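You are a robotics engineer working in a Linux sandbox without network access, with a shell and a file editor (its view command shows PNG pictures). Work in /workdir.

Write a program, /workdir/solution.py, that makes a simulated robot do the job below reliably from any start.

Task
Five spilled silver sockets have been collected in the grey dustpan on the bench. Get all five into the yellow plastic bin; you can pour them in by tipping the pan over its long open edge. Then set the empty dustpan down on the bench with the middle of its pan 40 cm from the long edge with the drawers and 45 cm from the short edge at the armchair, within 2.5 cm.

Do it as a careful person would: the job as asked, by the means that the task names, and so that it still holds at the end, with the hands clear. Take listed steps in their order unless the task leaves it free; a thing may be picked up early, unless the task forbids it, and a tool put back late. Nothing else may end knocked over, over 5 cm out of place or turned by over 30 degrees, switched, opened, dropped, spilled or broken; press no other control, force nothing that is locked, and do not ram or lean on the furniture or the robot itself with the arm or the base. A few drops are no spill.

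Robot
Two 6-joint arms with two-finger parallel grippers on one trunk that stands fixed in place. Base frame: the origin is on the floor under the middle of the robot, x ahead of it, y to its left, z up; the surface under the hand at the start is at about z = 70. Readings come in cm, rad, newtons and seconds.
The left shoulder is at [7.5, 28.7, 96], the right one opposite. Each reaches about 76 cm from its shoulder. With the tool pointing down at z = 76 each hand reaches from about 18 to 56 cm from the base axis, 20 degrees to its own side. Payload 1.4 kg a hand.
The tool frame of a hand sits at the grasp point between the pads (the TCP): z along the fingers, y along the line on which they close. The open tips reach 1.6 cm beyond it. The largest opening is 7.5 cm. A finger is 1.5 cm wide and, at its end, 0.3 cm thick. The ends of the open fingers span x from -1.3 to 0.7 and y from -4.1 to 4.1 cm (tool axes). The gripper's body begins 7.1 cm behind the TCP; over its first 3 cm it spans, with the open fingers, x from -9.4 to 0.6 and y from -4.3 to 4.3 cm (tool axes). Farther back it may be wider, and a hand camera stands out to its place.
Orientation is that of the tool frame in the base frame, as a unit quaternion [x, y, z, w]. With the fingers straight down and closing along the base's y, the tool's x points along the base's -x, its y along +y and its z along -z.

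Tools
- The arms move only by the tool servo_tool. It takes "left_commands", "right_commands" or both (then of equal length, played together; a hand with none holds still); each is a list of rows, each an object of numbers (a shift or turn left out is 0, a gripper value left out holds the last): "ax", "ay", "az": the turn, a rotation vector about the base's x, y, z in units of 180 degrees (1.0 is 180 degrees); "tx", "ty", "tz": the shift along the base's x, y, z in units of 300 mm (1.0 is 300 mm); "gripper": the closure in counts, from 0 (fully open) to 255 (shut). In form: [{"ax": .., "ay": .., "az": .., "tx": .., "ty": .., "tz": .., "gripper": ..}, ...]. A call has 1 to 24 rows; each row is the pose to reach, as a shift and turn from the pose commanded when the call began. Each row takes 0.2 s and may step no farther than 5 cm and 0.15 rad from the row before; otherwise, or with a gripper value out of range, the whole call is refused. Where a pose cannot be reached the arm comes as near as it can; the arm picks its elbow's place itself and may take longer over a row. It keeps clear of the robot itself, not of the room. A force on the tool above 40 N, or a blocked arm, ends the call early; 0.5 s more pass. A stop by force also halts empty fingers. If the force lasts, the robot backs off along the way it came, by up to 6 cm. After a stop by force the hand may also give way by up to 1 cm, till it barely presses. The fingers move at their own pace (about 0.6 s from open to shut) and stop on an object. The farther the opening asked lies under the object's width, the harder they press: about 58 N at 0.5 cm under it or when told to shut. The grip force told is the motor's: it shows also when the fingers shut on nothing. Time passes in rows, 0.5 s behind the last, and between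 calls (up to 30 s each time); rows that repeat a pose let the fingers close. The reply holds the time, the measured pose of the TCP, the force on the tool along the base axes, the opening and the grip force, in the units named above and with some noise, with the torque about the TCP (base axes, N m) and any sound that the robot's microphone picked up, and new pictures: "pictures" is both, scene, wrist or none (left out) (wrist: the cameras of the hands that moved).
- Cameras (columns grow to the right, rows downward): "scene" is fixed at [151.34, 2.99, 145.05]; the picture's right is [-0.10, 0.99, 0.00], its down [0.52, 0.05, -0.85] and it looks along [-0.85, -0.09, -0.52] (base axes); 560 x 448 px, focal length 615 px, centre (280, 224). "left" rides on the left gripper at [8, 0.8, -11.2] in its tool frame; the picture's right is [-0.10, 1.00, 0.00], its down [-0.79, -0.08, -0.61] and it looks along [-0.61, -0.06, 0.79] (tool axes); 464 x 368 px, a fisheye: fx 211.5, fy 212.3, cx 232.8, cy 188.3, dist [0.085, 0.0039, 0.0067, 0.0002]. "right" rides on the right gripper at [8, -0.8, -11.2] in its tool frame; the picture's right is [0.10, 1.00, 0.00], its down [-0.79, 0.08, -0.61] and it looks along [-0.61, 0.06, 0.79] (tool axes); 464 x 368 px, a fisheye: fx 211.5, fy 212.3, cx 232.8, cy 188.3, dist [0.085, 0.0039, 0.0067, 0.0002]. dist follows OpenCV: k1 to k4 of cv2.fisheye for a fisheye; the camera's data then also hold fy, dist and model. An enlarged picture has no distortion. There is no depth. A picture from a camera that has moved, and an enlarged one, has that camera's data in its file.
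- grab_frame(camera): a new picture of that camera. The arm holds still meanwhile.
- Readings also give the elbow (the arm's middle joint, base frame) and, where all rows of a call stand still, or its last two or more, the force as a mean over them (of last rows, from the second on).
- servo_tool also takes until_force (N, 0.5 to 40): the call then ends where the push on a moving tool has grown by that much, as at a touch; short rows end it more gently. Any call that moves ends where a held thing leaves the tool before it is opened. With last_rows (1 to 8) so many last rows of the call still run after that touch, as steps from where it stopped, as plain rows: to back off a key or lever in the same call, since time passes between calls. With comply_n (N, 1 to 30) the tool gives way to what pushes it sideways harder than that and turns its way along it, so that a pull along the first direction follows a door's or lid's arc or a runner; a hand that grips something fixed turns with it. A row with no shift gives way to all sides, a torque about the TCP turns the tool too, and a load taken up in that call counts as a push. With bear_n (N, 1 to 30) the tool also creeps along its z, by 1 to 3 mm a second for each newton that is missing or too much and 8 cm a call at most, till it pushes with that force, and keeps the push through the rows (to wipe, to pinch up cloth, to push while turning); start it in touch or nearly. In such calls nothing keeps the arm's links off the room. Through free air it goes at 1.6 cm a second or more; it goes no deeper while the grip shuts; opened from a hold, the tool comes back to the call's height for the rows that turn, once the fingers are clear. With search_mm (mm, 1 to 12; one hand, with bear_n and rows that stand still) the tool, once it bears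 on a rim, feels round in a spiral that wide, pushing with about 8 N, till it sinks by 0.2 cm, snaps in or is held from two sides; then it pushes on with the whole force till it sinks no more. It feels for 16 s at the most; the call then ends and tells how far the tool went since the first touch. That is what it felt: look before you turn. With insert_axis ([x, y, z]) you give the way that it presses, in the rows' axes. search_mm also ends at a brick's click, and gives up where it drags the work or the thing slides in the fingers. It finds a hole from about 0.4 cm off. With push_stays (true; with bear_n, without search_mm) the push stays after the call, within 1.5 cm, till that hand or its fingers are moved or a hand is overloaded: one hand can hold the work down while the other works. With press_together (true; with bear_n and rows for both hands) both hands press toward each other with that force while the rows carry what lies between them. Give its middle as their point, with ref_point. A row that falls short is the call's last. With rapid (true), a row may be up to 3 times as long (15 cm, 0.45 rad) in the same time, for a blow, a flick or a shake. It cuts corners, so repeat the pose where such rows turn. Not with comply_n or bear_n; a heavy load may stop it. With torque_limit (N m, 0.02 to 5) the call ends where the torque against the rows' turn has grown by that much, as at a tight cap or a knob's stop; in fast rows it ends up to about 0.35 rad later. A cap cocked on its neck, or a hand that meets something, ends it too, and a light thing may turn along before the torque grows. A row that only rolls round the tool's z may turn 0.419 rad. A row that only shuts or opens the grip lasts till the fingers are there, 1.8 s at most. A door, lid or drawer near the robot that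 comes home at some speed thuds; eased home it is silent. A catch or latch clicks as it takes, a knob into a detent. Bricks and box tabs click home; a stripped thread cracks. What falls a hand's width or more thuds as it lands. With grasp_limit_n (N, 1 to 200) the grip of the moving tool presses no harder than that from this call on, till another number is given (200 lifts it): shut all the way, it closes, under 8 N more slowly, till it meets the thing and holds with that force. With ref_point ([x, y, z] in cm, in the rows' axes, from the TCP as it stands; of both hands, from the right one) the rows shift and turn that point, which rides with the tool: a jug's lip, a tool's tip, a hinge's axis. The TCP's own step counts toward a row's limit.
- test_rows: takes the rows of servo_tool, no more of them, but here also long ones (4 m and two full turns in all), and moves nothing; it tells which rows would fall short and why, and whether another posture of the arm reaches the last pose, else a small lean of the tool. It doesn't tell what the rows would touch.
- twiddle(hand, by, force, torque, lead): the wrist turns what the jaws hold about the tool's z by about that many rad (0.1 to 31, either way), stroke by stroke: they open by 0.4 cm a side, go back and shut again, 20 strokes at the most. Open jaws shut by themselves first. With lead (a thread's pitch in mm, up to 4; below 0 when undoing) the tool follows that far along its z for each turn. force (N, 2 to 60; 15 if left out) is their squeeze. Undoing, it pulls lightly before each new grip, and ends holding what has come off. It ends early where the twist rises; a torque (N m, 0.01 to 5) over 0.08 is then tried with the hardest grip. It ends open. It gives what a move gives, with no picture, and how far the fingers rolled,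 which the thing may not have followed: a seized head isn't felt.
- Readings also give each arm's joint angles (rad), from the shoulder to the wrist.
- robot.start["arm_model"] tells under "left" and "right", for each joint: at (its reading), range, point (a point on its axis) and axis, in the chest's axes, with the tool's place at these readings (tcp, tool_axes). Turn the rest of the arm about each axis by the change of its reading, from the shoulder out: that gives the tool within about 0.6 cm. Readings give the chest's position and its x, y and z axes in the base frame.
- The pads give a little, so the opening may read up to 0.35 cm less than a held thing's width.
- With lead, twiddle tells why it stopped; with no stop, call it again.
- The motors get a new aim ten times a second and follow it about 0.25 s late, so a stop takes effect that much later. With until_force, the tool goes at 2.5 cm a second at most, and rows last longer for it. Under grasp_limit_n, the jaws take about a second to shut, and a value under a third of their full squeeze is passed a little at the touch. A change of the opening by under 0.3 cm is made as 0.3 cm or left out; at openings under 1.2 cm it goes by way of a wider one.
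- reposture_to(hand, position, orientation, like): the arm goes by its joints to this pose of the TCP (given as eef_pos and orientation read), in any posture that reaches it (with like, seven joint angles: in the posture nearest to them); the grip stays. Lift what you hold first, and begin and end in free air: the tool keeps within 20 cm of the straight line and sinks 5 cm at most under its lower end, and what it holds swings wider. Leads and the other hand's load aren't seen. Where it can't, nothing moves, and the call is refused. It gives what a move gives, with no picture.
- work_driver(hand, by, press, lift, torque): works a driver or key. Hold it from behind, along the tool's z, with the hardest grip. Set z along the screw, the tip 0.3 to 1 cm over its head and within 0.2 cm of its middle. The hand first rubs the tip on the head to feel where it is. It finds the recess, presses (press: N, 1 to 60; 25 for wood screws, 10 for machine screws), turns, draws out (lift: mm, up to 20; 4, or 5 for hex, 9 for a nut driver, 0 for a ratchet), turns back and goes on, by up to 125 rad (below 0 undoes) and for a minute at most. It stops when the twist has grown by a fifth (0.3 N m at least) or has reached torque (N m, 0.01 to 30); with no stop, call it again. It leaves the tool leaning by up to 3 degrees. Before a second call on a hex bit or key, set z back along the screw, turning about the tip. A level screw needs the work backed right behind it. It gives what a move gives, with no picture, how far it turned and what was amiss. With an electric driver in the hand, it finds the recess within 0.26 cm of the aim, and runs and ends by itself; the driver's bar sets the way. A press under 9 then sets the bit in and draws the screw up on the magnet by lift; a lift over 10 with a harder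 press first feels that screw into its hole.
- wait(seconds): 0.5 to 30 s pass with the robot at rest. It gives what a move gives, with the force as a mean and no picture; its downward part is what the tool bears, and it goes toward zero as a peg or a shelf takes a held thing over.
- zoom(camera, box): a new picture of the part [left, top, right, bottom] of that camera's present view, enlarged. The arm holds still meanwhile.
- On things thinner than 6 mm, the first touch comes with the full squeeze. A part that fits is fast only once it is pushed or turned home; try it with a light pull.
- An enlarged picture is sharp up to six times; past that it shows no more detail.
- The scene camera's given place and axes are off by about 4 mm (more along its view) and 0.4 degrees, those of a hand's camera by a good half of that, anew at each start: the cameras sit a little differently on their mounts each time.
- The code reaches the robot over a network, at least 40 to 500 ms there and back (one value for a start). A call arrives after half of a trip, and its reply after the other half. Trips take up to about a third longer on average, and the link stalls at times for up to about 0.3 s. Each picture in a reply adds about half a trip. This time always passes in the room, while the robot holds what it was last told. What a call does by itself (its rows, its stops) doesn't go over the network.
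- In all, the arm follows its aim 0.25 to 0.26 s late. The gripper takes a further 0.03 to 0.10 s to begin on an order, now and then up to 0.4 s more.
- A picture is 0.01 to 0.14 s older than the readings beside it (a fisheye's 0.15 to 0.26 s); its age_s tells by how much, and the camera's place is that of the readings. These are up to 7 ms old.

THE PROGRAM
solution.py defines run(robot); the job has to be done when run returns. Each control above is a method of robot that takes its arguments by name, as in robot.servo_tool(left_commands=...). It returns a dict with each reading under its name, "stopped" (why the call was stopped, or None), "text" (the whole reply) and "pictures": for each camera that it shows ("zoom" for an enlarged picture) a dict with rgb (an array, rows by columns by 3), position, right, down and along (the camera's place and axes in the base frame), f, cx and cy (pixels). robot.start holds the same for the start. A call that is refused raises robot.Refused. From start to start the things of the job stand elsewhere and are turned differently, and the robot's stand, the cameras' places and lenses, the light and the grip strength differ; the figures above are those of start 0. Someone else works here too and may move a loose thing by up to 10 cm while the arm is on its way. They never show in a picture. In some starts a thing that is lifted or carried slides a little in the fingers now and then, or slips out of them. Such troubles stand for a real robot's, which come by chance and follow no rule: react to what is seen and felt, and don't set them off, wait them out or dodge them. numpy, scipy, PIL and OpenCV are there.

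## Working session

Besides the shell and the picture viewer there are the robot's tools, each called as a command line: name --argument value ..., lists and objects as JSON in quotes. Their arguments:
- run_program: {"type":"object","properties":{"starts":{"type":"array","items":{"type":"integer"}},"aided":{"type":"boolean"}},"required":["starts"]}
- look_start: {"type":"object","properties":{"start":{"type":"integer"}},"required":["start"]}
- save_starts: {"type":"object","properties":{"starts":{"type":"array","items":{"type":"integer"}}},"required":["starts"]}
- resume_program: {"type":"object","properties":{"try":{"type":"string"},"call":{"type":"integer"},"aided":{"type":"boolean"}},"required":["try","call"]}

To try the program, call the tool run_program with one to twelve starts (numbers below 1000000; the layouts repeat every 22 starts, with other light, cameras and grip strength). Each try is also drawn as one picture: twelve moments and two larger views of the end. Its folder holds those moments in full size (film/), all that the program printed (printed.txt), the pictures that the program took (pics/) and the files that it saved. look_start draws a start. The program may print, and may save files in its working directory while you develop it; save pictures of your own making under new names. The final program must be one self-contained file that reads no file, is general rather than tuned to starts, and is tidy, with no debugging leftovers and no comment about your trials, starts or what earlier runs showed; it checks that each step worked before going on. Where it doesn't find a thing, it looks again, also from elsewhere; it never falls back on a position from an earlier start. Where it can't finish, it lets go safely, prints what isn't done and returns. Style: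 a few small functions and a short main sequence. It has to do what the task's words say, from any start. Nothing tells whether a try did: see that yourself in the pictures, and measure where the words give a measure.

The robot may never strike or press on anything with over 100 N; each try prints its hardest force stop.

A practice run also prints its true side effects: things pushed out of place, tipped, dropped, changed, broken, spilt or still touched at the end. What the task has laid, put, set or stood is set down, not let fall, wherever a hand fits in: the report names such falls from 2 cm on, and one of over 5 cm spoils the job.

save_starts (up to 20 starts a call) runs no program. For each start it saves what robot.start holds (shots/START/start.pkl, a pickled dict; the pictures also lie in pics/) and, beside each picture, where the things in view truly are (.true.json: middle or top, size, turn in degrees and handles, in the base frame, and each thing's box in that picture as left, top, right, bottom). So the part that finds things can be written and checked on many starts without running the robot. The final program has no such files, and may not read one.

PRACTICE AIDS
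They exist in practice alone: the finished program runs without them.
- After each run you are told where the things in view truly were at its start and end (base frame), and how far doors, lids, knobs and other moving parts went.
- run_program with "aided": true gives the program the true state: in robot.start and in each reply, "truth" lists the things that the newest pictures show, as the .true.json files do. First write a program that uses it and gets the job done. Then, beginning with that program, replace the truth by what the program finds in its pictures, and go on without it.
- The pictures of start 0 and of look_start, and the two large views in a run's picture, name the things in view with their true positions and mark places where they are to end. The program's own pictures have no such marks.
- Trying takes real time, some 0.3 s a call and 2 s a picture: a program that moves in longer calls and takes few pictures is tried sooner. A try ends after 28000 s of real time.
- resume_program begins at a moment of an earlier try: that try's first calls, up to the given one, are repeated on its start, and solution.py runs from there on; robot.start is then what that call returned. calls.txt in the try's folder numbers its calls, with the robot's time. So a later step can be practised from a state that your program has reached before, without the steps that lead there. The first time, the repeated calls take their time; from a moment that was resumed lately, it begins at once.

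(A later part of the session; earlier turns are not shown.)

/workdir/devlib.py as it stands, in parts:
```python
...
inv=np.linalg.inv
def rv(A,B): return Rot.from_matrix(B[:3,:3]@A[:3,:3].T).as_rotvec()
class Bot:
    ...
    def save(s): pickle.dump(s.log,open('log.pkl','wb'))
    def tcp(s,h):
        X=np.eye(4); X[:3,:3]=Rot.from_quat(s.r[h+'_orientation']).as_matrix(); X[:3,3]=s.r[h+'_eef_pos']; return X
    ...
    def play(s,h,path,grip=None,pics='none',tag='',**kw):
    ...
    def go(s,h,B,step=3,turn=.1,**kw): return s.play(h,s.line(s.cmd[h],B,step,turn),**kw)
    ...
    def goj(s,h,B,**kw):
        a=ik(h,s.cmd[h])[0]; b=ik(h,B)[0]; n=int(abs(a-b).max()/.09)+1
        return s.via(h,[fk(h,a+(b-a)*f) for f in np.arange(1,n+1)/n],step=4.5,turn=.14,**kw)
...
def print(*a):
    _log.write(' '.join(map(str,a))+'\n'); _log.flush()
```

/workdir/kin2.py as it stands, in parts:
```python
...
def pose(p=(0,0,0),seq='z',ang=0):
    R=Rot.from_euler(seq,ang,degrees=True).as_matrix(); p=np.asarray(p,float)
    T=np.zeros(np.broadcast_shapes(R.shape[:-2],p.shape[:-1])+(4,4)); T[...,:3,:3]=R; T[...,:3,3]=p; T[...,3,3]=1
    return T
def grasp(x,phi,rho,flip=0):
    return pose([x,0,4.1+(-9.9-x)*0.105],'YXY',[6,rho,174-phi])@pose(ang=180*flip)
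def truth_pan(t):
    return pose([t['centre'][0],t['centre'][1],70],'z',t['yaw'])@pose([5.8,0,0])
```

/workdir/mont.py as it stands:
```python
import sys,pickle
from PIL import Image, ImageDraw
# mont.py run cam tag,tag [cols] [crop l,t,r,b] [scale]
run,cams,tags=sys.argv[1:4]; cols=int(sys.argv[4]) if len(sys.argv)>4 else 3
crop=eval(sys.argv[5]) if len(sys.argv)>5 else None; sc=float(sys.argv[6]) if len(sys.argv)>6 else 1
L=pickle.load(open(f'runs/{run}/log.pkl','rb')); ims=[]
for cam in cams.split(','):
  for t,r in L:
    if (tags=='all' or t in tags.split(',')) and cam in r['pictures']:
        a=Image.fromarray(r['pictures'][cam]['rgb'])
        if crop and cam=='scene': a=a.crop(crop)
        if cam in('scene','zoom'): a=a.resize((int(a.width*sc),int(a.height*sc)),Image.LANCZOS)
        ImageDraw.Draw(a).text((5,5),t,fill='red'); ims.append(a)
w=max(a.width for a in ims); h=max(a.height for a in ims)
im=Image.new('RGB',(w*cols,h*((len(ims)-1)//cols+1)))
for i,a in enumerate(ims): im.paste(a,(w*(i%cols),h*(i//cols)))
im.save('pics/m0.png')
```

```bash
cd /workdir; grep -A1 -E '^(shut|hold)' runs/006_start13/log.txt | grep -v '^--' | sed 's/| sock.*//' | cut -c1-200
```

```text
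shut -14 0 t 13.8 err [0.24 0.02 0.55] [ 0.02 -0.26  0.23] F [2.0, 2.3, 1.7] M [-0.25, 0.43, 0.09] open 2.23 50.5 []
   pan [44.1, 2.8, 73.2] -46.0 0 [70.0, 76.4] [[35.9, 11.3, 74.9]] 
hold t 21.6 err [-0.86 -0.17 -2.51] [-0.45  3.41 -0.07] F [0.0, 0.6, -5.5] M [0.31, 0.2, 0.03] open 2.17 50.7 []
   pan [42.4, 2.9, 77.0] -47.0 13 [70.0, 83.9] [[34.8, 11.1, 81.2]] 
shut -14 15 t 32.4 err [-0.19  0.1   0.44] [0.23 0.18 0.52] F [-1.2, -3.5, 2.3] M [-0.18, 0.34, 0.07] open 2.68 51.0 []
   pan [42.9, 1.7, 73.2] -49.0 0 [70.0, 76.4] [[35.1, 10.6, 74.9]] 
hold t 40.2 err [-1.18 -0.45 -2.45] [-0.93  3.94  0.15] F [1.3, 1.6, -5.8] M [0.29, 0.23, 0.03] open 2.17 51.5 []
   pan [41.7, 1.3, 78.2] -51.0 16 [70.0, 86.4] [[34.1, 10.0, 81.3]] 
shut -14 30 t 50.7 err [-0.24 -0.07  0.34] [-0.22  0.01  0.29] F [-1.3, -1.4, 2.0] M [-0.04, 0.12, -0.01] open 2.98 50.4 []
   pan [42.9, 1.6, 73.2] -52.0 0 [70.0, 76.4] [[35.6, 11.0, 74.9]] 
hold t 58.6 err [-1.49 -1.2  -2.66] [-2.88  4.34  0.12] F [0.4, -1.1, -4.6] M [0.05, 0.2, -0.05] open 2.82 42.6 []
   pan [41.9, 1.3, 77.3] -49.0 11 [70.0, 84.5] [[34.3, 9.8, 81.0]] 
shut -14 45 t 69.1 err [-0.11 -0.16  0.3 ] [-0.65 -0.23  0.34] F [-1.1, -1.8, 1.2] M [-0.11, -0.21, 0.04] open 3.08 50.0 []
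   pan [44.6, 3.2, 73.2] -55.0 0 [70.0, 76.5] [[37.8, 12.9, 75.0]] 
hold t 76.9 err [-1.06 -0.84 -2.62] [-1.54  3.82 -0.01] F [0.7, 0.4, -6.1] M [0.29, 0.06, -0.06] open 3.04 49.5 []
   pan [44.2, 3.8, 77.0] -47.0 13 [70.0, 84.0] [[36.6, 12.0, 81.4]] 
shut -14 60 t 87.6 err [0.28 0.45 1.33] [ 0.63 -2.58  0.43] F [-1.3, -2.4, 1.7] M [0.05, -0.66, 0.08] open 2.55 49.4 []
   pan [46.1, 4.6, 74.8] -52.0 8 [70.0, 79.6] [[39.0, 14.1, 76.5]] 
hold t 95.4 err [-0.33 -0.44 -1.72] [-1.75  1.46  0.18] F [1.3, 3.2, -5.4] M [0.1, -0.11, 0.02] open 2.17 41.0 []
   pan [45.6, 4.1, 79.6] -49.0 27 [69.9, 89.3] [[38.5, 13.4, 82.1]] 
shut -12.5 45 t 106.0 err [-0.08  0.04  0.25] [-0.27 -0.43  0.65] F [-1.2, -2.8, 1.9] M [-0.05, -0.21, 0.1] open 3.08 50.0 []
   pan [45.8, 4.8, 73.2] -55.0 0 [70.0, 76.4] [[38.9, 14.5, 74.9]] 
hold t 113.8 err [-1.26 -1.06 -2.98] [-2.3   4.1   0.35] F [-0.9, 0.7, -5.1] M [0.17, 0.09, -0.06] open 3.04 49.4 []
   pan [44.8, 4.4, 77.3] -49.0 12 [70.0, 84.6] [[37.5, 13.1, 81.2]] 
shut -17 45 t 124.6 err [-0.16  0.21  0.43] [ 0.27 -0.46  0.36] F [-1.3, -1.9, 0.9] M [0.0, -0.26, 0.07] open 3.08 51.2 []
   pan [46.7, 6.2, 73.2] -51.0 0 [70.0, 76.5] [[39.2, 15.4, 75.0]] 
hold t 132.4 err [-1.   -1.04 -3.01] [-2.44  3.54 -0.16] F [0.1, -0.7, -5.2] M [0.22, 0.13, -0.04] open 3.04 50.7 []
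   pan [46.2, 5.8, 76.6] -47.0 10 [70.0, 83.2] [[38.4, 14.2, 80.2]] 
shut -20 45 t 143.2 err [-0.06  0.38  0.71] [ 0.23 -0.95  0.93] F [-0.4, -0.6, 1.5] M [-0.07, -0.3, 0.13] open 2.55 51.3 []
   pan [47.6, 7.2, 73.3] -49.0 0 [70.0, 76.6] [[39.9, 16.2, 75.1]] 
hold t 151.0 err [-0.48 -0.74 -2.  ] [-1.95  1.25 -0.08] F [0.1, 1.0, -5.0] M [0.14, -0.1, 0.0] open 2.15 51.1 []
   pan [47.0, 6.3, 77.0] -49.0 11 [70.0, 84.0] [[39.6, 15.0, 80.7]] 
```

```bash
cd /workdir; cat >> devlib.py <<'E'
from scipy.optimize import least_squares
_V=np.array([[x,y*s,z] for s in (1,-1) for x,y,z in ((-10.25,12.25,0),(-10.25,12.25,4.8),(-5.07,12.25,4.8),(10.1,12.25,.36),(10.1,12.25,0),(11.35,12.08,0),(-22.95,.5,5.6),(-22.4,.3,6.4))])
def true_pose(t):
    def mk(x):
        X=pose([0,0,0],'ZYX',x); X[:3,3]=t['handles'][0]-X[:3,:3]@[-17.63,0,4.9]; return X
    def res(x):
        X=mk(x); W=_V@X[:3,:3].T+X[:3,3]; Y=pose(ang=x[0])[:3,:3]; L=W@Y
        return np.r_[Y@(L.min(0)+L.max(0))/2-t['centre'],W[:,2].min()-t['foot_top_z'][0],W[:,2].max()-t['foot_top_z'][1],.2*(np.degrees(np.arccos(min(1,X[2,2])))-t['tilt']),.02*((x[0]-t['yaw']+180)%360-180)]
    sols=[least_squares(res,[t['yaw'],p,r]) for p in (-10,20) for r in (-15,15)]
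    o=min(sols,key=lambda o:o.cost-0.01*(o.x[2]>0))
    return mk(o.x),o.x,o.cost
def show(s,h='right'):
    X,a,c=true_pose(s.T['dustpan']); G=inv(X)@s.tcp(h)
    print('   pan',X[:3,3].round(1),a.round(1),'%.2f'%c,'tcp in pan',G[:3,3].round(1),'corner',(X@[11.35,-12,0,1])[:3].round(1),'bin',s.T['parts bin']['centre'][:2],s.T['parts bin']['yaw'],'| sock',*[str((inv(X)@np.r_[t['centre'],1])[:3].round(0).astype(int))+('u' if abs(t['tilt']-s.T['dustpan']['tilt'])<10 else '') for n,t in sorted(s.T.items()) if 'mm socket' in n])
    return X
Bot.show=show
def sync(s,h): s.cmd[h]=s.tcp(h)
Bot.sync=sync
def back(y,phi,z=2.8): return pose([-10.1,y,z],'ZY',[90,180-phi])
def cpour(c,yaw,tilt,roll,z=86): return pose([c[0],c[1],z],'ZYX',[yaw,tilt,roll])@pose([-11.35,11,0])
E
cat > main.py <<'E'
def run(robot):
    b=Bot(robot); h='right'; b.show()
    b.goj('left',pose([27,28,101],'ZY',[-30,178]),tag='left away')
    G=back(-7,35)
    for i in range(2):
        P=truth_pan(b.T['dustpan'])
        b.goj(h,pose([1,1,8])@P@G,tag='pre',grip=130); b.show()
    b.sync(h); b.go(h,P@G@pose([0,0,-5]),step=1.5,tag='near')
    b.sync(h); b.go(h,P@G,step=1,tag='at',pics='both'); b.show()
    b.play(h,[b.cmd[h]]*4,grip=255,tag='shut'); b.show()
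    b.go(h,pose([0,0,8])@P@pose(seq='y',ang=-15)@G,step=.7,tag='lift',pics='both'); b.show()
    b.sync(h); b.go(h,pose([3,0,18])@P@pose(seq='y',ang=-15)@G,step=1,tag='lift2'); X=b.show()
    G=inv(X)@b.tcp(h)
    c=b.T['parts bin']['centre']
    for t,r,z in ((-10,0,92),(-8,15,88),(-8,20,87),(-8,25,86),(-8,30,86),(0,30,85),(10,30,85),(15,30,85),(20,30,85),(25,30,85),(30,30,85),(35,30,85),(40,30,85),(45,30,85),(50,30,85)):
        b.sync(h); b.go(h,cpour(c,-50,t,r,z)@G,step=1,turn=.03,tag=f'tilt{t},{r}',pics='scene' if t in (0,30) else 'none'); X=b.show()
        if r<20: G=inv(X)@b.tcp(h)
    b.save()
E
cat kin2.py devlib.py main.py > solution.py
```

```text
(no output)
```

run_program --starts '[3]' --aided true

```text
start 3: the program ran to its end; ended at 39 s after 23 calls; force stops 0; side effects: dustpan tipped; socket on the floor; spare screw was pushed out of place; spare screw was pushed out of place; dustpan is still touched; picture: runs/007_start3/film.png
truly, at the start (base frame, cm): 19 mm socket middle [43.1, 3.6, 71.8], turned -45.0 degrees; parts bin middle [58.1, -20.4, 76.2], turned 142.0 degrees; 17 mm socket middle [48.8, 3.6, 71.8], turned -45.0 degrees; 13 mm socket middle [43.1, 9.2, 71.7], turned -45.0 degrees; 10 mm socket middle [43.1, -2.1, 71.8], turned -45.0 degrees; 8 mm socket middle [37.5, 3.6, 71.7], turned -45.0 degrees; dustpan middle [40.5, 6.2, 73.2], turned -45.0 degrees; repair bench top top [82.7, 7.8, 70.0], turned -45.0 degrees; lever paddle middle [22.0, 29.1, 70.7], turned -45.0 degrees; steel parts dish middle [7.1, 28.3, 72.1], turned -45.0 degrees; tool drawer middle [21.4, 23.4, 59.1], slid to 0.0 (shut 0.0, open 33.0)
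truly, at the end (base frame, cm): 19 mm socket middle [25.5, -9.2, 1.4], turned -87.0 degrees; parts bin middle [58.1, -20.4, 76.2], turned 142.0 degrees; 17 mm socket middle [86.8, -16.1, 71.0], turned 95.0 degrees; 13 mm socket middle [88.5, -18.8, 70.8], turned 48.0 degrees; 10 mm socket middle [58.7, -29.4, 71.3], turned -38.0 degrees; 8 mm socket middle [62.0, -29.3, 71.4], turned -99.0 degrees; dustpan middle [58.9, -8.4, 102.0], turned -44.0 degrees; repair bench top top [82.7, 7.8, 70.0], turned -45.0 degrees; lever paddle middle [22.0, 29.1, 70.7], turned -45.0 degrees; steel parts dish middle [7.1, 28.3, 72.1], turned -45.0 degrees; sponge middle [10.6, 46.0, 71.6]; worn castor middle [57.6, 33.1, 122.9], turned -45.0 degrees; worn castor wheel middle [57.9, 32.9, 124.5], turned to -0.0 degrees (shut 0.0, open 360.0); near left plate screw middle [39.6, 60.3, 76.7], turned -29.0 degrees; spray bottle trigger middle [89.1, -26.3, 92.5], turned to -0.0 degrees (shut 0.0, open 20.0); gas lift column middle [52.5, 61.8, 109.0], slid to 6.92 (shut 0.0, open 10.0)
truly, parts that move: tool drawer slides from 0 (shut) to 330 (open) mm: 0 at the start, 0 to 0 on the way, 0 at the end; worn castor wheel turns from 0 (shut) to 360 (open) degrees: -0 at the start, -0 to -0 on the way, -0 at the end; gas lift column slides from 0 (shut) to 100 (open) mm: 69.2 at the start, 69.2 to 69.2 on the way, 69.2 at the end; parts drawer slides from 0 (shut) to 330 (open) mm: 0 at the start, 0 to 0 on the way, 0 at the end; spray bottle trigger turns from 0 (shut) to 20 (open) degrees: -0 at the start, -0 to -0 on the way, -0 at the end
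```

```bash
cd /workdir; tail -n +7 runs/007_start3/log.txt | sed 's/bin \[.*|/|/; s/ M \[[^]]*\]//' | cut -c1-230;  python3 mont.py 007_start3 scene,right at,lift,tilt0,30,tilt30 3 100,30,430,330 1.4
```

```text
near t 9.3 err [-0.06  0.03  0.  ] [ 0.04 -0.2   0.51] F [0.2, 0.2, 3.1] open 3.71 0.0 []
at t 11.1 err [-0.41 -0.29 -0.28] [-0.84  0.41  0.04] F [-3.1, -3.4, 2.9] open 3.71 0.0 []
   pan [44.6  2.1 70. ] [-45.  -0.   0.] 0.00 tcp in pan [-10.1  -7.5   2.5] corner [ 44.1 -14.4  70. ] | sock [ 2 -4  2]u [-6  4  2]u [2 4 2]u [-2  0  2]u [-6 -4  2]u
shut t 12.7 err [-0.15 -0.29 -0.32] [-1.53 -0.38  0.79] F [-2.7, -2.0, 1.8] open 0.29 53.1 []
   pan [45.   1.7 70. ] [-45.  -0.   0.] 0.00 tcp in pan [-10.5  -7.3   2.5] corner [ 44.5 -14.8  70. ] | sock [ 2 -4  2]u [-6  4  2]u [2 4 2]u [-2  0  2]u [-6 -4  2]u
lift t 14.9 err [-2.01 -1.86 -3.  ] [-3.73  5.69  0.39] F [2.0, 3.1, -7.9] open 0.29 52.9 []
   pan [43.4  0.5 74.7] [-48.7 -14.2  18.7] 3.87 tcp in pan [-10.   -7.    5.5] corner [ 42.8 -16.   73.8] | sock [ 2 -4  2]u [-7  3  0]u [ 1  4 -1]u [-2  0  1]u [-6 -4  3]u
lift2 t 18.6 err [ 0.01  0.7  -0.85] [-0.49  0.19  0.33] F [0.2, 1.1, -5.0] open 0.29 53.2 []
   pan [48.   3.1 88.2] [-48.2 -17.1  14.6] 2.71 tcp in pan [-9.9 -7.3  4. ] corner [ 47.1 -13.4  88.7] | sock [ 2 -4  1]u [-7  3  0]u [ 1  4 -1]u [-2  0  0]u [-6 -4  2]u
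tilt-10,0 t 22.1 err [0.11 0.56 1.59] [ 1.4  -1.35 -1.43] F [-9.9, -7.7, -7.9] open 0.29 53.1 []
   pan [59.8 -4.1 91.9] [-54.8  -7.8  16.8] 1.28 tcp in pan [-9.6 -7.2  5.6] corner [ 57.2 -20.3  90. ] | sock [ 2 -4  2]u [-7  3 -1]u [ 1  3 -1]u [-2 -1  1]u [-6 -4  3]u
tilt-8,15 t 23.5 err [-0.04 -0.01 -0.78] [-0.44  0.97 -0.16] F [6.3, 6.7, -2.7] open 0.29 53.5 []
   pan [58.7 -4.7 88.2] [-51.2  -7.5  19.3] 1.02 tcp in pan [-9.4 -6.9  6.3] corner [ 57.3 -20.9  85.8] | sock [ 2 -4  3]u [-7  2 -1]u [ 1  3 -2]u [-2 -1  1]u [-6 -4  3]u
tilt-8,20 t 24.3 err [ 0.12  0.06 -0.08] [-0.2   0.29  0.  ] F [6.0, 5.4, -2.7] open 0.29 52.9 []
   pan [58.5 -4.7 88.9] [-49.8  -7.6  19.1] 1.33 tcp in pan [-9.4 -6.9  6.2] corner [ 57.4 -21.   86.6] | sock [ 2 -4  3]u [-7  3 -1]u [ 1  3 -2]u [-2 -1  1]u [-6 -4  3]u
tilt-8,25 t 25.8 err [-0.29 -0.23 -0.19] [-0.22  0.6   0.23] F [5.5, 5.0, -2.0] open 0.29 52.9 []
   pan [57.6 -5.1 88.6] [-47.6  -8.3  14.7] 1.39 tcp in pan [-9.6 -7.3  5.1] corner [ 56.9 -21.6  87.3] | sock [ 2 -4  2]u [-7  3 -1]u [ 1  3 -1]u [-2  0  1]u [-6 -4  3]u
tilt-8,30 t 27.2 err [-0.07 -0.08 -0.19] [-0.22  0.15 -0.66] F [8.6, 6.8, -2.7] open 0.29 52.6 []
   pan [57.2 -5.5 89.3] [-46.9  -8.8  10.9] 1.40 tcp in pan [-9.7 -7.4  4. ] corner [ 56.5 -22.   88.8] | sock [ 2 -4  2]u [-6  3  0]u [2 4 0]u [-2  0  1]u [-6 -4  2]u
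tilt0,30 t 28.8 err [-0.11 -0.08 -0.41] [-0.39  0.1  -0.81] F [-1.5, 0.5, -6.9] open 0.29 53.3 []
   pan [57.1 -6.  88.4] [-45.    3.6   0. ] 0.22 tcp in pan [-10.   -7.4   3.1] corner [ 56.7 -22.5  87.7] | sock [ 2 -4  3]u [-6  4  2]u [2 4 2]u [-2  0  2]u [-6 -4  2]u
tilt10,30 t 30.6 err [0.27 0.1  1.21] [ 0.77 -1.26 -1.85] F [-9.0, -3.0, -7.8] open 0.29 53.3 []
   pan [58.2 -7.  92.8] [-45.7  12.1  -0. ] 0.02 tcp in pan [-10.1  -7.3   2.3] corner [ 57.4 -23.3  90.4] | sock [ 2 -4  2]u [-6  4  2]u [2 4 2]u [-2  0  2]u [-6 -4  2]u
tilt15,30 t 31.9 err [0.17 0.04 0.13] [ 0.15  0.36 -1.26] F [-8.7, -2.2, -6.6] open 0.29 52.9 []
   pan [58.4 -7.4 92.4] [-45.7  18.1  -0. ] 0.11 tcp in pan [-10.1  -7.4   2.4] corner [ 57.4 -23.5  88.9] | sock [ 2 -4  2]u [-6  4  2]u [2 4 2]u [-2  0  2]u [-6 -4  2]u
tilt20,30 t 33.1 err [0.25 0.19 0.48] [ 0.68 -0.8  -0.11] F [-8.4, -1.8, -5.0] open 0.29 52.8 ['heard: thud, thud']
   pan [59.1 -7.7 94. ] [-44.   22.3   0.7] 0.09 tcp in pan [-10.1  -7.3   2.1] corner [ 58.3 -23.6  89.5] | sock [ 18  -9 -10] [ 23   3 -10] [ 29   7 -12] [ 27  -2 -10] [17 -4 -2]
tilt25,30 t 34.3 err [0.49 0.1  0.37] [-0.04 -1.51 -0.26] F [-7.4, -0.8, -5.4] open 0.29 52.6 ['heard: thud, thud, thud, thud']
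   pan [60.  -8.5 94.9] [-43.8  26.1   1.6] 0.18 tcp in pan [-10.1  -7.3   2. ] corner [ 58.9 -24.1  89.7] | sock [ 23 -16 -15] [ 36  12 -10] [ 33  13 -11] [ 22 -34 -86] [ 25 -14 -14]
tilt30,30 t 35.7 err [0.11 0.03 0.02] [-0.2 -0.4 -0.5] F [-7.8, -0.2, -6.1] open 0.29 52.7 []
   pan [60.  -9.2 95.2] [-44.5  31.7   1.4] 0.17 tcp in pan [-10.   -7.4   1.9] corner [ 58.4 -24.4  89. ] | sock [ 24 -16 -13] [36 13 -7] [33 14 -8] [ 28 -26 -92] [ 26 -13 -12]
tilt35,30 t 37.1 err [0.35 0.05 0.18] [ 0.09 -0.91 -0.73] F [-5.6, -0.6, -3.5] open 0.29 53.1 []
   pan [60.9 -9.9 96. ] [-43.6  36.8   1.8] 0.43 tcp in pan [-10.   -7.4   1.8] corner [ 59.  -24.7  88.9] | sock [ 24 -16 -12] [36 12 -5] [33 13 -7] [ 36 -27 -91] [ 26 -14 -11]
tilt40,30 t 37.9 err [-0.69  1.29 -0.84] [-3.76 -4.1  -0.77] F [-4.6, -0.1, -2.8] open 0.29 53.2 []
   pan [60.9 -9.9 96. ] [-43.7  36.8   1.9] 0.36 tcp in pan [-10.   -7.4   1.8] corner [ 59.  -24.7  88.9] | sock [ 24 -16 -12] [36 12 -5] [33 13 -7] [ 36 -27 -91] [ 26 -14 -11]
tilt45,30 t 38.6 err [-1.82  2.47 -2.37] [-6.9  -5.78 -0.88] F [0.2, 1.1, -2.6] open 0.29 53.0 []
   pan [ 60.8 -10.   95.2] [-44.2  38.    2. ] 0.27 tcp in pan [-10.   -7.5   1.8] corner [ 58.7 -24.6  87.9] | sock [ 24 -16 -11] [36 13 -4] [33 13 -5] [ 37 -27 -89] [ 26 -13  -9]
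tilt50,30 t 39.4 err [-2.94  3.62 -2.51] [-10.37  -9.69  -1.11] F [-4.4, -0.3, -1.9] open 0.29 52.7 []
   pan [ 60.8 -10.1  96. ] [-43.3  38.1   2.3] 0.35 tcp in pan [-10.   -7.4   1.7] corner [ 58.9 -24.7  88.6] | sock [ 24 -16 -12] [36 12 -4] [34 13 -6] [ 38 -27 -90] [ 26 -14 -10]
```

```bash
cd /workdir; grep -o 'open [0-9.]*' runs/005_start3/log.txt | tr '\n' ' '; python3 - <<'E'
s=open('devlib.py').read()
a=s.index('_V=np.array'); b=s.index('def true_pose')
s=s[:a]+"_V=np.array([[x,y,z] for x in (-22.95,11.35) for y in (-12.25,12.25) for z in (0,6.4)])\n"+s[b:]
s=s.replace("o=min(sols,key=lambda o:o.cost-0.01*(o.x[2]>0))","o=min(sols,key=lambda o:o.cost)").replace(".02*((x[0]",".1*((x[0]").replace(".2*(np.degrees",".1*(np.degrees")
s=s.replace("'tcp in pan',G[:3,3].round(1),","'G',G[:3,3].round(1),np.degrees(rv(getattr(s,'G0',G),G)).round(0),")
open('devlib.py','w').write(s)
E
cat > main.py <<'E'
def run(robot):
    b=Bot(robot); h='right'; b.show()
    b.goj('left',pose([27,28,101],'ZY',[-30,178]),tag='left away')
    G=b.G0=grasp(-14,0,45,1)
    for i in range(2):
        P=truth_pan(b.T['dustpan'])
        b.goj(h,pose([2,0,9])@P@G,tag='pre',grip=50); b.show()
    b.sync(h); b.go(h,P@G@pose([0,0,-2]),step=1.5,tag='near')
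    b.sync(h); b.go(h,P@G,step=1,tag='at',pics='both'); b.show()
    b.play(h,[b.cmd[h]]*4,grip=255,tag='shut'); b.show()
    b.go(h,pose([1,1,8])@P@pose(seq='y',ang=-15)@G,step=.7,tag='lift'); b.show()
    b.sync(h); b.go(h,pose([5,0,20])@P@pose(seq='y',ang=-12)@G,step=1,tag='lift2'); X=b.show()
    G=inv(X)@b.tcp(h)
    for t,r,z in ((-8,0,92),(-5,10,88),(-5,15,87),(-5,20,86),(-5,25,85),(-5,30,85),(0,30,85),(5,30,85),(10,30,85),(15,30,85),(20,30,85),(25,30,85),(30,30,85),(35,30,85),(40,30,85),(45,30,85)):
        c=b.T['parts bin']['centre']
        b.sync(h); b.go(h,cpour(c,-45,t,r,z)@G,step=1,turn=.03,tag=f'tilt{t}_{r}',pics='both' if t in (0,30) else 'none'); X=b.show()
        if r<25 and r>5: G=inv(X)@b.tcp(h)
    b.save()
E
cat kin2.py devlib.py main.py > solution.py
```

```text
open 7.49 open 7.49 open 5.4 open 5.4 open 3.02 open 3.02 open 3.02 open 3.02 open 3.02 open 3.02 open 3.02 open 3.02 open 3.02 open 3.02 open 3.02 open 3.02 open 3.02 open 3.02 open 3.02 
```

run_program --starts '[3,7,13,1]' --aided true

```text
start 3: the program ran to its end; ended at 43 s after 24 calls; force stops 0; side effects: dustpan tipped; dustpan is still touched; picture: runs/008_start3/film.png
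truly, at the start (base frame, cm): 19 mm socket middle [43.1, 3.6, 71.8], turned -45.0 degrees; parts bin middle [58.1, -20.4, 76.2], turned 142.0 degrees; 17 mm socket middle [48.8, 3.6, 71.8], turned -45.0 degrees; 13 mm socket middle [43.1, 9.2, 71.7], turned -45.0 degrees; 10 mm socket middle [43.1, -2.1, 71.8], turned -45.0 degrees; 8 mm socket middle [37.5, 3.6, 71.7], turned -45.0 degrees; dustpan middle [40.5, 6.2, 73.2], turned -45.0 degrees; repair bench top top [82.7, 7.8, 70.0], turned -45.0 degrees; lever paddle middle [22.0, 29.1, 70.7], turned -45.0 degrees; steel parts dish middle [7.1, 28.3, 72.1], turned -45.0 degrees; tool drawer middle [21.4, 23.4, 59.1], slid to 0.0 (shut 0.0, open 33.0)
truly, at the end (base frame, cm): 19 mm socket middle [56.6, -31.1, 71.5], turned 125.0 degrees; parts bin middle [58.1, -20.5, 76.2], turned 142.0 degrees; 17 mm socket middle [55.3, -23.8, 71.4], turned -144.0 degrees; 13 mm socket middle [61.1, -22.3, 71.2], turned -35.0 degrees; 10 mm socket middle [62.9, 8.0, 70.8], turned 47.0 degrees; 8 mm socket middle [50.3, -26.3, 71.2], turned -109.0 degrees; dustpan middle [58.6, -11.1, 103.3], turned -47.0 degrees; repair bench top top [82.7, 7.8, 70.0], turned -45.0 degrees; lever paddle middle [22.0, 29.1, 70.7], turned -45.0 degrees; steel parts dish middle [7.1, 28.3, 72.1], turned -45.0 degrees; sponge middle [10.6, 46.0, 71.6]; worn castor middle [57.6, 33.1, 122.9], turned -45.0 degrees; worn castor wheel middle [57.9, 32.9, 124.5], turned to -0.0 degrees (shut 0.0, open 360.0); spray bottle trigger middle [89.1, -26.3, 92.5], turned to -0.0 degrees (shut 0.0, open 20.0); near left plate screw middle [39.6, 60.3, 76.7], turned -29.0 degrees; gas lift column middle [52.5, 61.8, 109.0], slid to 6.92 (shut 0.0,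 open 10.0)
truly, parts that move: tool drawer slides from 0 (shut) to 330 (open) mm: 0 at the start, 0 to 0 on the way, 0 at the end; worn castor wheel turns from 0 (shut) to 360 (open) degrees: -0 at the start, -0 to -0 on the way, -0 at the end; gas lift column slides from 0 (shut) to 100 (open) mm: 69.2 at the start, 69.2 to 69.2 on the way, 69.2 at the end; parts drawer slides from 0 (shut) to 330 (open) mm: 0 at the start, 0 to 0 on the way, 0 at the end; tilt tension knob turns from 0 (shut) to 2160 (open) degrees: 720 at the start, 720 to 720 on the way, 720 at the end; spray bottle trigger turns from 0 (shut) to 20 (open) degrees: -0 at the start, -0 to -0 on the way, -0 at the end

start 7: the program ran to its end; ended at 51 s after 32 calls; force stops 0; side effects: none; picture: runs/008_start7/film.png
truly, at the start (base frame, cm): 19 mm socket middle [43.1, 10.6, 71.8], turned -45.0 degrees; parts bin middle [61.9, -15.4, 76.2], turned -85.0 degrees; 17 mm socket middle [48.8, 10.6, 71.8], turned -45.0 degrees; 13 mm socket middle [43.1, 16.3, 71.7], turned -45.0 degrees; 10 mm socket middle [43.1, 5.0, 71.8], turned -45.0 degrees; 8 mm socket middle [37.5, 10.6, 71.7], turned -45.0 degrees; dustpan middle [40.5, 13.3, 73.2], turned -45.0 degrees; repair bench top top [82.7, 14.8, 70.0], turned -45.0 degrees; lever paddle middle [22.0, 36.2, 70.7], turned -45.0 degrees; steel parts dish middle [7.1, 35.4, 72.1], turned -45.0 degrees; worn castor middle [57.6, 40.2, 122.9], turned -45.0 degrees; worn castor wheel middle [57.9, 39.9, 124.5], turned to -0.0 degrees (shut 0.0, open 360.0)
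truly, at the end (base frame, cm): 19 mm socket middle [43.1, 10.6, 71.8], turned -45.0 degrees; parts bin middle [61.9, -15.4, 76.2], turned -85.0 degrees; 17 mm socket middle [48.8, 10.6, 71.8], turned -45.0 degrees; 13 mm socket middle [43.1, 16.3, 71.7], turned -45.0 degrees; 10 mm socket middle [43.1, 5.0, 71.8], turned -45.0 degrees; 8 mm socket middle [37.5, 10.6, 71.7], turned -45.0 degrees; dustpan middle [40.5, 13.3, 73.2], turned -45.0 degrees; repair bench top top [82.7, 14.8, 70.0], turned -45.0 degrees; lever paddle middle [22.0, 36.2, 70.7], turned -45.0 degrees; third castor wheel middle [28.7, 55.1, 124.5], turned to -0.0 degrees (shut 0.0, open 360.0); steel parts dish middle [7.1, 35.4, 72.1], turned -45.0 degrees; worn castor middle [57.6, 40.2, 122.9], turned -45.0 degrees; worn castor wheel middle [57.9, 39.9, 124.5], turned to -0.0 degrees (shut 0.0, open 360.0); sponge middle [10.6, 53.0, 71.6]
truly, parts that move: worn castor wheel turns from 0 (shut) to 360 (open) degrees: -0 at the start, -0 to -0 on the way, -0 at the end; tool drawer slides from 0 (shut) to 330 (open) mm: 0 at the start, 0 to 0 on the way, 0 at the end; parts drawer slides from 0 (shut) to 330 (open) mm: 0 at the start, 0 to 0 on the way, 0 at the end; spray bottle trigger turns from 0 (shut) to 20 (open) degrees: -0 at the start, -0 to -0 on the way, -0 at the end; third castor wheel turns from 0 (shut) to 360 (open) degrees: -0 at the start, -0 to -0 on the way, -0 at the end

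start 13: the program ran to its end; ended at 47 s after 26 calls; force stops 0; side effects: dustpan tipped; dustpan is still touched; picture: runs/008_start13/film.png
truly, at the start (base frame, cm): 19 mm socket middle [46.7, 0.0, 71.8], turned -45.0 degrees; parts bin middle [66.1, -30.0, 76.2], turned 128.0 degrees; 17 mm socket middle [52.3, 0.0, 71.8], turned -45.0 degrees; 13 mm socket middle [46.7, 5.7, 71.7], turned -45.0 degrees; 10 mm socket middle [46.7, -5.6, 71.8], turned -45.0 degrees; 8 mm socket middle [41.0, 0.0, 71.7], turned -45.0 degrees; dustpan middle [44.0, 2.7, 73.2], turned -45.0 degrees; repair bench top top [86.3, 4.3, 70.0], turned -45.0 degrees; lever paddle middle [25.6, 25.6, 70.7], turned -45.0 degrees; steel parts dish middle [10.6, 24.8, 72.1], turned -45.0 degrees; castor middle [32.0, 44.8, 122.9], turned -45.0 degrees; third castor wheel middle [32.2, 44.5, 124.5], turned to -0.0 degrees (shut 0.0, open 360.0); tool drawer middle [25.0, 19.9, 59.1], slid to 0.0 (shut 0.0, open 33.0)
truly, at the end (base frame, cm): 19 mm socket middle [66.9, 17.9, 71.1], turned -102.0 degrees; parts bin middle [66.1, -30.0, 76.2], turned 128.0 degrees; 17 mm socket middle [69.8, 18.2, 71.0], turned 72.0 degrees; 13 mm socket middle [64.4, 16.3, 70.8], turned -102.0 degrees; 10 mm socket middle [73.7, 5.7, 70.8], turned 170.0 degrees; 8 mm socket middle [69.0, 13.2, 70.9], turned -97.0 degrees; dustpan middle [67.5, -18.4, 104.1], turned -41.0 degrees; repair bench top top [86.3, 4.3, 70.0], turned -45.0 degrees; castor middle [32.0, 44.8, 122.9], turned -45.0 degrees; third castor wheel middle [32.2, 44.5, 124.5], turned to -0.0 degrees (shut 0.0, open 360.0); lever paddle middle [25.6, 25.6, 70.7], turned -45.0 degrees; steel parts dish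 middle [10.6, 24.8, 72.1], turned -45.0 degrees; sponge middle [14.1, 42.4, 71.6]; spray bottle trigger middle [92.7, -29.8, 92.5], turned to -0.0 degrees (shut 0.0, open 20.0); near left plate screw middle [43.2, 56.8, 76.7], turned -29.0 degrees; worn castor middle [61.2, 29.6, 122.9], turned -45.0 degrees
truly, parts that move: third castor wheel turns from 0 (shut) to 360 (open) degrees: -0 at the start, -0 to -0 on the way, -0 at the end; tool drawer slides from 0 (shut) to 330 (open) mm: 0 at the start, 0 to 0 on the way, 0 at the end; worn castor wheel turns from 0 (shut) to 360 (open) degrees: -0 at the start, -0 to -0 on the way, -0 at the end; parts drawer slides from 0 (shut) to 330 (open) mm: 0 at the start, 0 to 0 on the way, 0 at the end; spray bottle trigger turns from 0 (shut) to 20 (open) degrees: -0 at the start, -0 to -0 on the way, -0 at the end

start 1: the program ran to its end; ended at 47 s after 27 calls; force stops 0; side effects: dustpan tipped; dustpan is still touched; picture: runs/008_start1/film.png
truly, at the start (base frame, cm): 19 mm socket middle [39.6, 7.1, 71.8], turned -45.0 degrees; parts bin middle [62.0, -23.2, 76.2], turned -124.0 degrees; 17 mm socket middle [45.2, 7.1, 71.8], turned -45.0 degrees; 13 mm socket middle [39.6, 12.8, 71.7], turned -45.0 degrees; 10 mm socket middle [39.6, 1.4, 71.8], turned -45.0 degrees; 8 mm socket middle [33.9, 7.1, 71.7], turned -45.0 degrees; dustpan middle [36.9, 9.8, 73.2], turned -45.0 degrees; repair bench top top [79.2, 11.3, 70.0], turned -45.0 degrees; lever paddle middle [18.5, 32.6, 70.7], turned -45.0 degrees; worn castor middle [54.1, 36.6, 122.9], turned -45.0 degrees; worn castor wheel middle [54.3, 36.4, 124.5], turned to -0.0 degrees (shut 0.0, open 360.0)
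truly, at the end (base frame, cm): 19 mm socket middle [62.7, -30.6, 71.5], turned -135.0 degrees; parts bin middle [65.1, -25.2, 76.2], turned -133.0 degrees; 17 mm socket middle [68.1, -34.6, 71.4], turned -69.0 degrees; 13 mm socket middle [70.7, -33.3, 71.2], turned -60.0 degrees; 10 mm socket middle [71.6, -28.4, 71.2], turned 135.0 degrees; 8 mm socket middle [57.6, -25.9, 71.8], turned -162.0 degrees; dustpan middle [66.3, -15.9, 103.6], turned -47.0 degrees; repair bench top top [79.2, 11.3, 70.0], turned -45.0 degrees; spray bottle trigger middle [85.6, -22.8, 92.5], turned to -0.0 degrees (shut 0.0, open 20.0); lever paddle middle [18.5, 32.6, 70.7], turned -45.0 degrees; worn castor middle [54.1, 36.6, 122.9], turned -45.0 degrees; worn castor wheel middle [54.3, 36.4, 124.5], turned to -0.0 degrees (shut 0.0, open 360.0); steel parts dish middle [3.5, 31.8, 72.1], turned -45.0 degrees; spray bottle middle [87.7, -19.8, 83.5], turned 55.0 degrees; sponge middle [7.1, 49.5, 71.6]; height lever rod middle [59.2, 34.3, 70.8], turned -58.0 degrees
truly, parts that move: worn castor wheel turns from 0 (shut) to 360 (open) degrees: -0 at the start, -0 to -0 on the way, -0 at the end; tool drawer slides from 0 (shut) to 330 (open) mm: 0 at the start, 0 to 0 on the way, 0 at the end; gas lift column slides from 0 (shut) to 100 (open) mm: 69.2 at the start, 69.2 to 69.2 on the way, 69.2 at the end; parts drawer slides from 0 (shut) to 330 (open) mm: 0 at the start, 0 to 0 on the way, 0 at the end; spray bottle trigger turns from 0 (shut) to 20 (open) degrees: -0 at the start, -0 to -0 on the way, -0 at the end; third castor wheel turns from 0 (shut) to 360 (open) degrees: -0 at the start, -0 to -0 on the way, -0 at the end
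```

```bash
cd /workdir; cat > lg.sh <<'E'
#!/bin/bash
# compact view of a log
python3 - "$@" <<'P'
import sys,re
L=open(f'runs/{sys.argv[1]}/log.txt').read().replace('\n   pan',' pan').split('\n')
a,b=(int(x) for x in sys.argv[2:4]) if len(sys.argv)>2 else (0,999)
for l in L[a:b]:
    l=re.sub(r' [MF] \[[^]]*\]','',l); l=re.sub(r'bin \[.*\|','|',l); l=re.sub(r' +',' ',l).replace('[ ','[').replace(' ]',']').replace(' []','').replace('. ',' ').replace('.]',']')
    print(l)
P
E
chmod +x lg.sh; ./lg.sh 008_start3 5 22; echo; ./lg.sh 008_start7 2 8|cut -c1-150; echo;  ./lg.sh 008_start13 5 12
```

```text
at t 11.2 err [-0.28 -0.03 -0.14] [-0.31 -0.09 0.14] open 6.01 0.1 pan [44.6 2.1 70] [-45 -0 0] 0.00 G [-14.1 -0.2 4.4] [-0 -0 0] corner [44.1 -14.4 70] | sock [2 -4 2]u [-6 4 2]u [2 4 2]u [-2 0 2]u [-6 -4 2]u
shut t 13.1 err [0.24 0.48 0.54] [0.78 -1.81 0.41] open 2.99 52.9 pan [44.1 1.8 70] [-46.3 0.2 0] 0.00 G [-14.1 0.8 5] [2 -1 2] corner [43.2 -14.7 70] | sock [2 -4 2]u [-6 4 2]u [2 4 2]u [-2 0 2]u [-6 -4 2]u
lift t 15.0 err [-1.19 -0.66 -2.55] [0.33 4.81 -0.06] open 2.99 53.3 pan [43.7 1.7 72.8] [-44.7 -7.2 -4.7] 0.00 G [-14.2 0.7 5.3] [2 -4 0] corner [43.2 -14.7 75.2] | sock [2 -4 2]u [-6 4 2]u [2 4 2]u [-2 0 2]u [-6 -4 2]u
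lift2 t 19.1 err [-0.23 -0.07 -1.73] [-3.45 0.27 0.43] open 2.95 53.0 pan [49.6 5.7 81.9] [-25.4 11.5 -7.6] 0.00 G [-13.7 0.8 5.4] [4 -24 -21] corner [54.8 -9.9 81.2] | sock [13 9 -8] [-6 4 2]u [2 4 2]u [-2 0 2]u [-6 -4 2]u
tilt-8_0 t 23.1 err [0.56 0.79 1.24] [0.96 -1.38 2.59] open 2.95 53.3 pan [59.3 -2.9 91.9] [-41.9 -8.5 2.1] 0.00 G [-13.6 0.5 5.3] [4 -24 -22] corner [59.7 -19.4 93.1] | sock [-8 10 -21] [-6 4 2]u [2 4 2]u [-2 0 2]u [-6 -4 2]u
tilt-5_10 t 24.9 err [0.38 0.19 -0.42] [-0.97 0.12 -0.71] open 2.95 52.7 pan [58.3 -4.5 88.9] [-45.3 -6.2 9.5] 0.00 G [-13.8 0.5 5.3] [4 -23 -21] corner [58 -20.9 88.1] | sock [-8 9 -19] [-6 4 2]u [2 4 2]u [-2 0 2]u [-6 -4 2]u
tilt-5_15 t 26.2 err [0.18 -0.3 -0.32] [-0.49 0.11 -0.73] open 2.95 52.9 pan [57.5 -5.3 88.6] [-45.4 -5.5 14.3] 0.01 G [-13.9 0.6 5.3] [4 -23 -22] corner [57.3 -21.7 86.8] | sock [-7 9 -20] [-6 4 2]u [2 4 2]u [-2 0 2]u [-6 -4 2]u
tilt-5_20 t 27.6 err [-0.01 -0.11 0.25] [0.56 -0.14 -0.5] open 2.95 53.1 pan [57 -5.1 89] [-45.9 -4.3 21.2] 0.01 G [-13.8 0.6 5.2] [4 -23 -21] corner [57.1 -21.2 85.5] | sock [-7 6 -21] [-9 -9 2]u [-2 -11 2]u [-5 -11 2]u [-8 -11 2]u
tilt-5_25 t 28.8 err [0.12 0.03 1.52] [1.82 -1.31 -0.7] open 2.95 53.0 pan [56.9 -5.1 90.3] [-45.8 -4.7 27.5] 0.00 G [-13.8 0.6 5] [3 -23 -21] corner [57.5 -20.9 85.7] | sock [-7 3 -23] [-9 -9 2]u [-2 -11 2]u [-5 -11 2]u [-8 -11 2]u
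tilt-5_30 t 29.8 err [0.06 -0.16 -0.03] [-0.35 0.16 -0.61] open 2.95 53.4 pan [56.5 -5.7 89.7] [-45.3 -5.7 29.6] 0.00 G [-13.9 0.6 5.1] [3 -23 -22] corner [57.4 -21.4 84.9] | sock [-7 3 -23] [-9 -9 2]u [-2 -11 2]u [-5 -11 2]u [-8 -11 2]u
tilt0_30 t 31.1 err [-0.33 0.19 -1.06] [-1.05 0.11 0.52] open 2.95 52.9 pan [56.3 -5.2 89.7] [-44.2 -0.9 28.9] 0.00 G [-13.6 0.6 5.1] [4 -23 -22] corner [57.2 -20.7 84.1] | sock [-5 3 -23] [-9 -9 2]u [-2 -11 2]u [-5 -11 2]u [-8 -11 2]u
tilt5_30 t 32.5 err [-0.18 -0.14 -0.74] [-1.08 0.95 -0.46] open 2.95 53.0 pan [56.6 -6.3 90.8] [-45.1 4.9 27.9] 0.00 G [-13.6 0.7 5] [4 -24 -22] corner [56.7 -21.4 84.2] | sock [-4 3 -25] [-9 -9 2]u [-2 -11 2]u [-5 -11 2]u [-8 -11 2]u
tilt10_30 t 33.9 err [0.04 0.09 -0.26] [-0.25 0.62 -0.16] open 2.95 53.1 pan [57.2 -6.5 92.1] [-45.4 10.4 28.5] 0.00 G [-13.6 0.7 5.1] [4 -23 -21] corner [56.8 -21.1 84.4] | sock [-2 2 -26] [-9 -9 2]u [-2 -11 2]u [-5 -11 2]u [-8 -11 2]u
tilt15_30 t 35.1 err [-0.07 0.13 -0.14] [-0.2 0.39 -0.58] open 2.95 52.8 pan [57.4 -7.1 93.1] [-46.2 15.5 28.4] 0.00 G [-13.7 0.7 4.9] [5 -23 -21] corner [56.3 -21.2 84.6] | sock [-1 2 -27] [-9 -9 2]u [-2 -11 2]u [-5 -11 2]u [-8 -11 2]u
tilt20_30 t 36.3 err [-0.11 -0.07 -0.22] [-0.08 0.59 -0.57] open 2.95 52.8 pan [57.8 -7.8 93.8] [-45.9 20.9 28.2] 0.00 G [-13.7 0.8 4.9] [5 -24 -21] corner [56.2 -21.3 84.4] | sock [1 1 -28] [-9 -9 2]u [-2 -11 2]u [-5 -11 2]u [-8 -11 2]u
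tilt25_30 t 37.5 err [0.07 0.21 -0.15] [0.25 0.49 -0.08] open 2.95 53.0 ['heard: thud'] pan [58.7 -8.1 94.6] [-45.7 26.1 28.7] 0.00 G [-13.8 0.8 4.8] [5 -23 -21] corner [56.5 -21 84.4] | sock [3 0 -29] [11 -12 1] [22 -18 -6] [18 -15 -2] [8 -12 2]
tilt30_30 t 38.8 err [0.09 -0.09 0.49] [-0.2 -0.6 -0.92] open 2.95 52.9 ['heard: thud, thud, thud'] pan [59.3 -9.3 96.2] [-46.7 30 29.1] 0.01 G [-13.7 0.9 4.8] [5 -23 -20] corner [56.4 -21.5 85.4] | sock [4 0 -31] [22 -15 -11] [19 -20 -9] [24 -22 -4] [18 -25 -7]

pre t 7.1 err [-0.77 -9.46 4.8] [9.38 27.92 -39.16] open 6.0 0.0 pan [44.6 9.2 70] [-45 -0 0] 0.00 G [-6.4 -5.8 18.3] [-13 26 -39] corner [44.1 -7.3 7
pre t 8.0 err [-0.77 -9.46 4.79] [9.38 27.92 -39.16] open 6.0 0.1 pan [44.6 9.2 70] [-45 -0 0] 0.00 G [-6.4 -5.8 18.3] [-13 26 -39] corner [44.1 -7.3 
near t 8.9 err [2.27 -8.51 12.37] [9.38 27.92 -39.16] open 6.0 0.1
at t 9.8 err [1.23 -9.46 13.79] [9.38 27.92 -39.16] open 6.0 0.0 pan [44.6 9.2 70] [-45 -0 0] 0.00 G [-6.4 -5.8 18.3] [-13 26 -39] corner [44.1 -7.3 7
shut t 11.8 err [1.24 -9.47 13.72] [9.12 27.82 -38.93] open 0.0 45.4 pan [44.6 9.2 70] [-45 -0 0] 0.00 G [-6.4 -5.8 18.2] [-13 26 -39] corner [44.1 -7
lift t 12.7 err [0.73 -10.96 9.5] [22.86 34.36 -40.85] open 0.0 45.3 pan [44.6 9.2 70] [-45 -0 0] 0.00 G [-6.4 -5.8 18.2] [-13 26 -39] corner [44.1 -7

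at t 12.1 err [-0.3 -0.2 -0.32] [-0.5 0 0.11] open 6.0 0.1 pan [48.1 -1.4 70] [-45 -0 -0] 0.00 G [-14 -0.4 4.2] [-0 -0 0] corner [47.6 -17.9 70] | sock [2 -4 2]u [-6 4 2]u [2 4 2]u [-2 0 2]u [-6 -4 2]u
shut t 13.9 err [-0.21 -0.06 -0.1] [-0.33 -0.48 0.09] open 3.08 50.6 pan [48 -1.4 70] [-45.6 0.2 -0] 0.01 G [-14.1 -0.3 4.3] [0 -1 1] corner [47.4 -17.9 70] | sock [2 -4 2]u [-6 4 2]u [2 4 2]u [-2 0 2]u [-6 -4 2]u
lift t 15.9 err [-1.15 -0.96 -2.68] [-0.66 4.52 -0.73] open 3.04 50.4 pan [48.9 0.4 71] [-37.6 1.7 -3] 0.01 G [-14.4 -0.3 4.7] [-1 -14 -8] corner [50.6 -16 71.3] | sock [2 -4 2]u [-6 4 2]u [2 4 2]u [-2 0 2]u [-6 -4 2]u
lift2 t 19.9 err [-0.11 0.08 -1.04] [-2.42 -0.08 0.58] open 2.17 50.6 pan [54.3 4.8 82.2] [-13.5 16.6 -36.9] 0.01 G [-14.1 -1.5 4.4] [34 -18 -40] corner [64.6 -7.6 85.9] | sock [21 8 -1] [10 16 1] [15 18 4] [12 17 3] [15 14 1]
tilt-8_0 t 27.7 err [0.78 0.66 1.45] [-0.71 -1.78 -0.6] open 2.17 50.9 pan [66 -14.9 92.8] [-45.6 -8.5 0.8] 0.00 G [-14.6 -0.1 3.6] [35 -19 -39] corner [65.3 -31.4 94.4] | sock [-12 20 -21] [-26 20 -19] [-24 26 -19] [-26 23 -18] [-21 22 -19]
tilt-5_10 t 29.7 err [0.08 -0.11 0.44] [0.13 -0.5 -1.55] open 2.17 51.1 pan [64.9 -15.7 89.9] [-46.1 -3.9 10.5] 0.00 G [-14.6 -0.3 3.4] [35 -19 -39] corner [64.3 -32.1 88.5] | sock [-11 17 -22] [-25 18 -21] [-22 23 -22] [-24 21 -21] [-19 19 -22]
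tilt-5_15 t 30.9 err [0.12 -0.21 -0.37] [-0.14 1.54 -0.47] open 2.17 50.8 pan [65.6 -14.9 88.3] [-45.7 -4.2 13.8] 0.01 G [-14.9 -0.3 3.3] [35 -19 -39] corner [65.3 -31.3 86.3] | sock [-10 16 -21] [-24 17 -20] [-22 22 -22] [-24 19 -21] [-19 18 -21]
```

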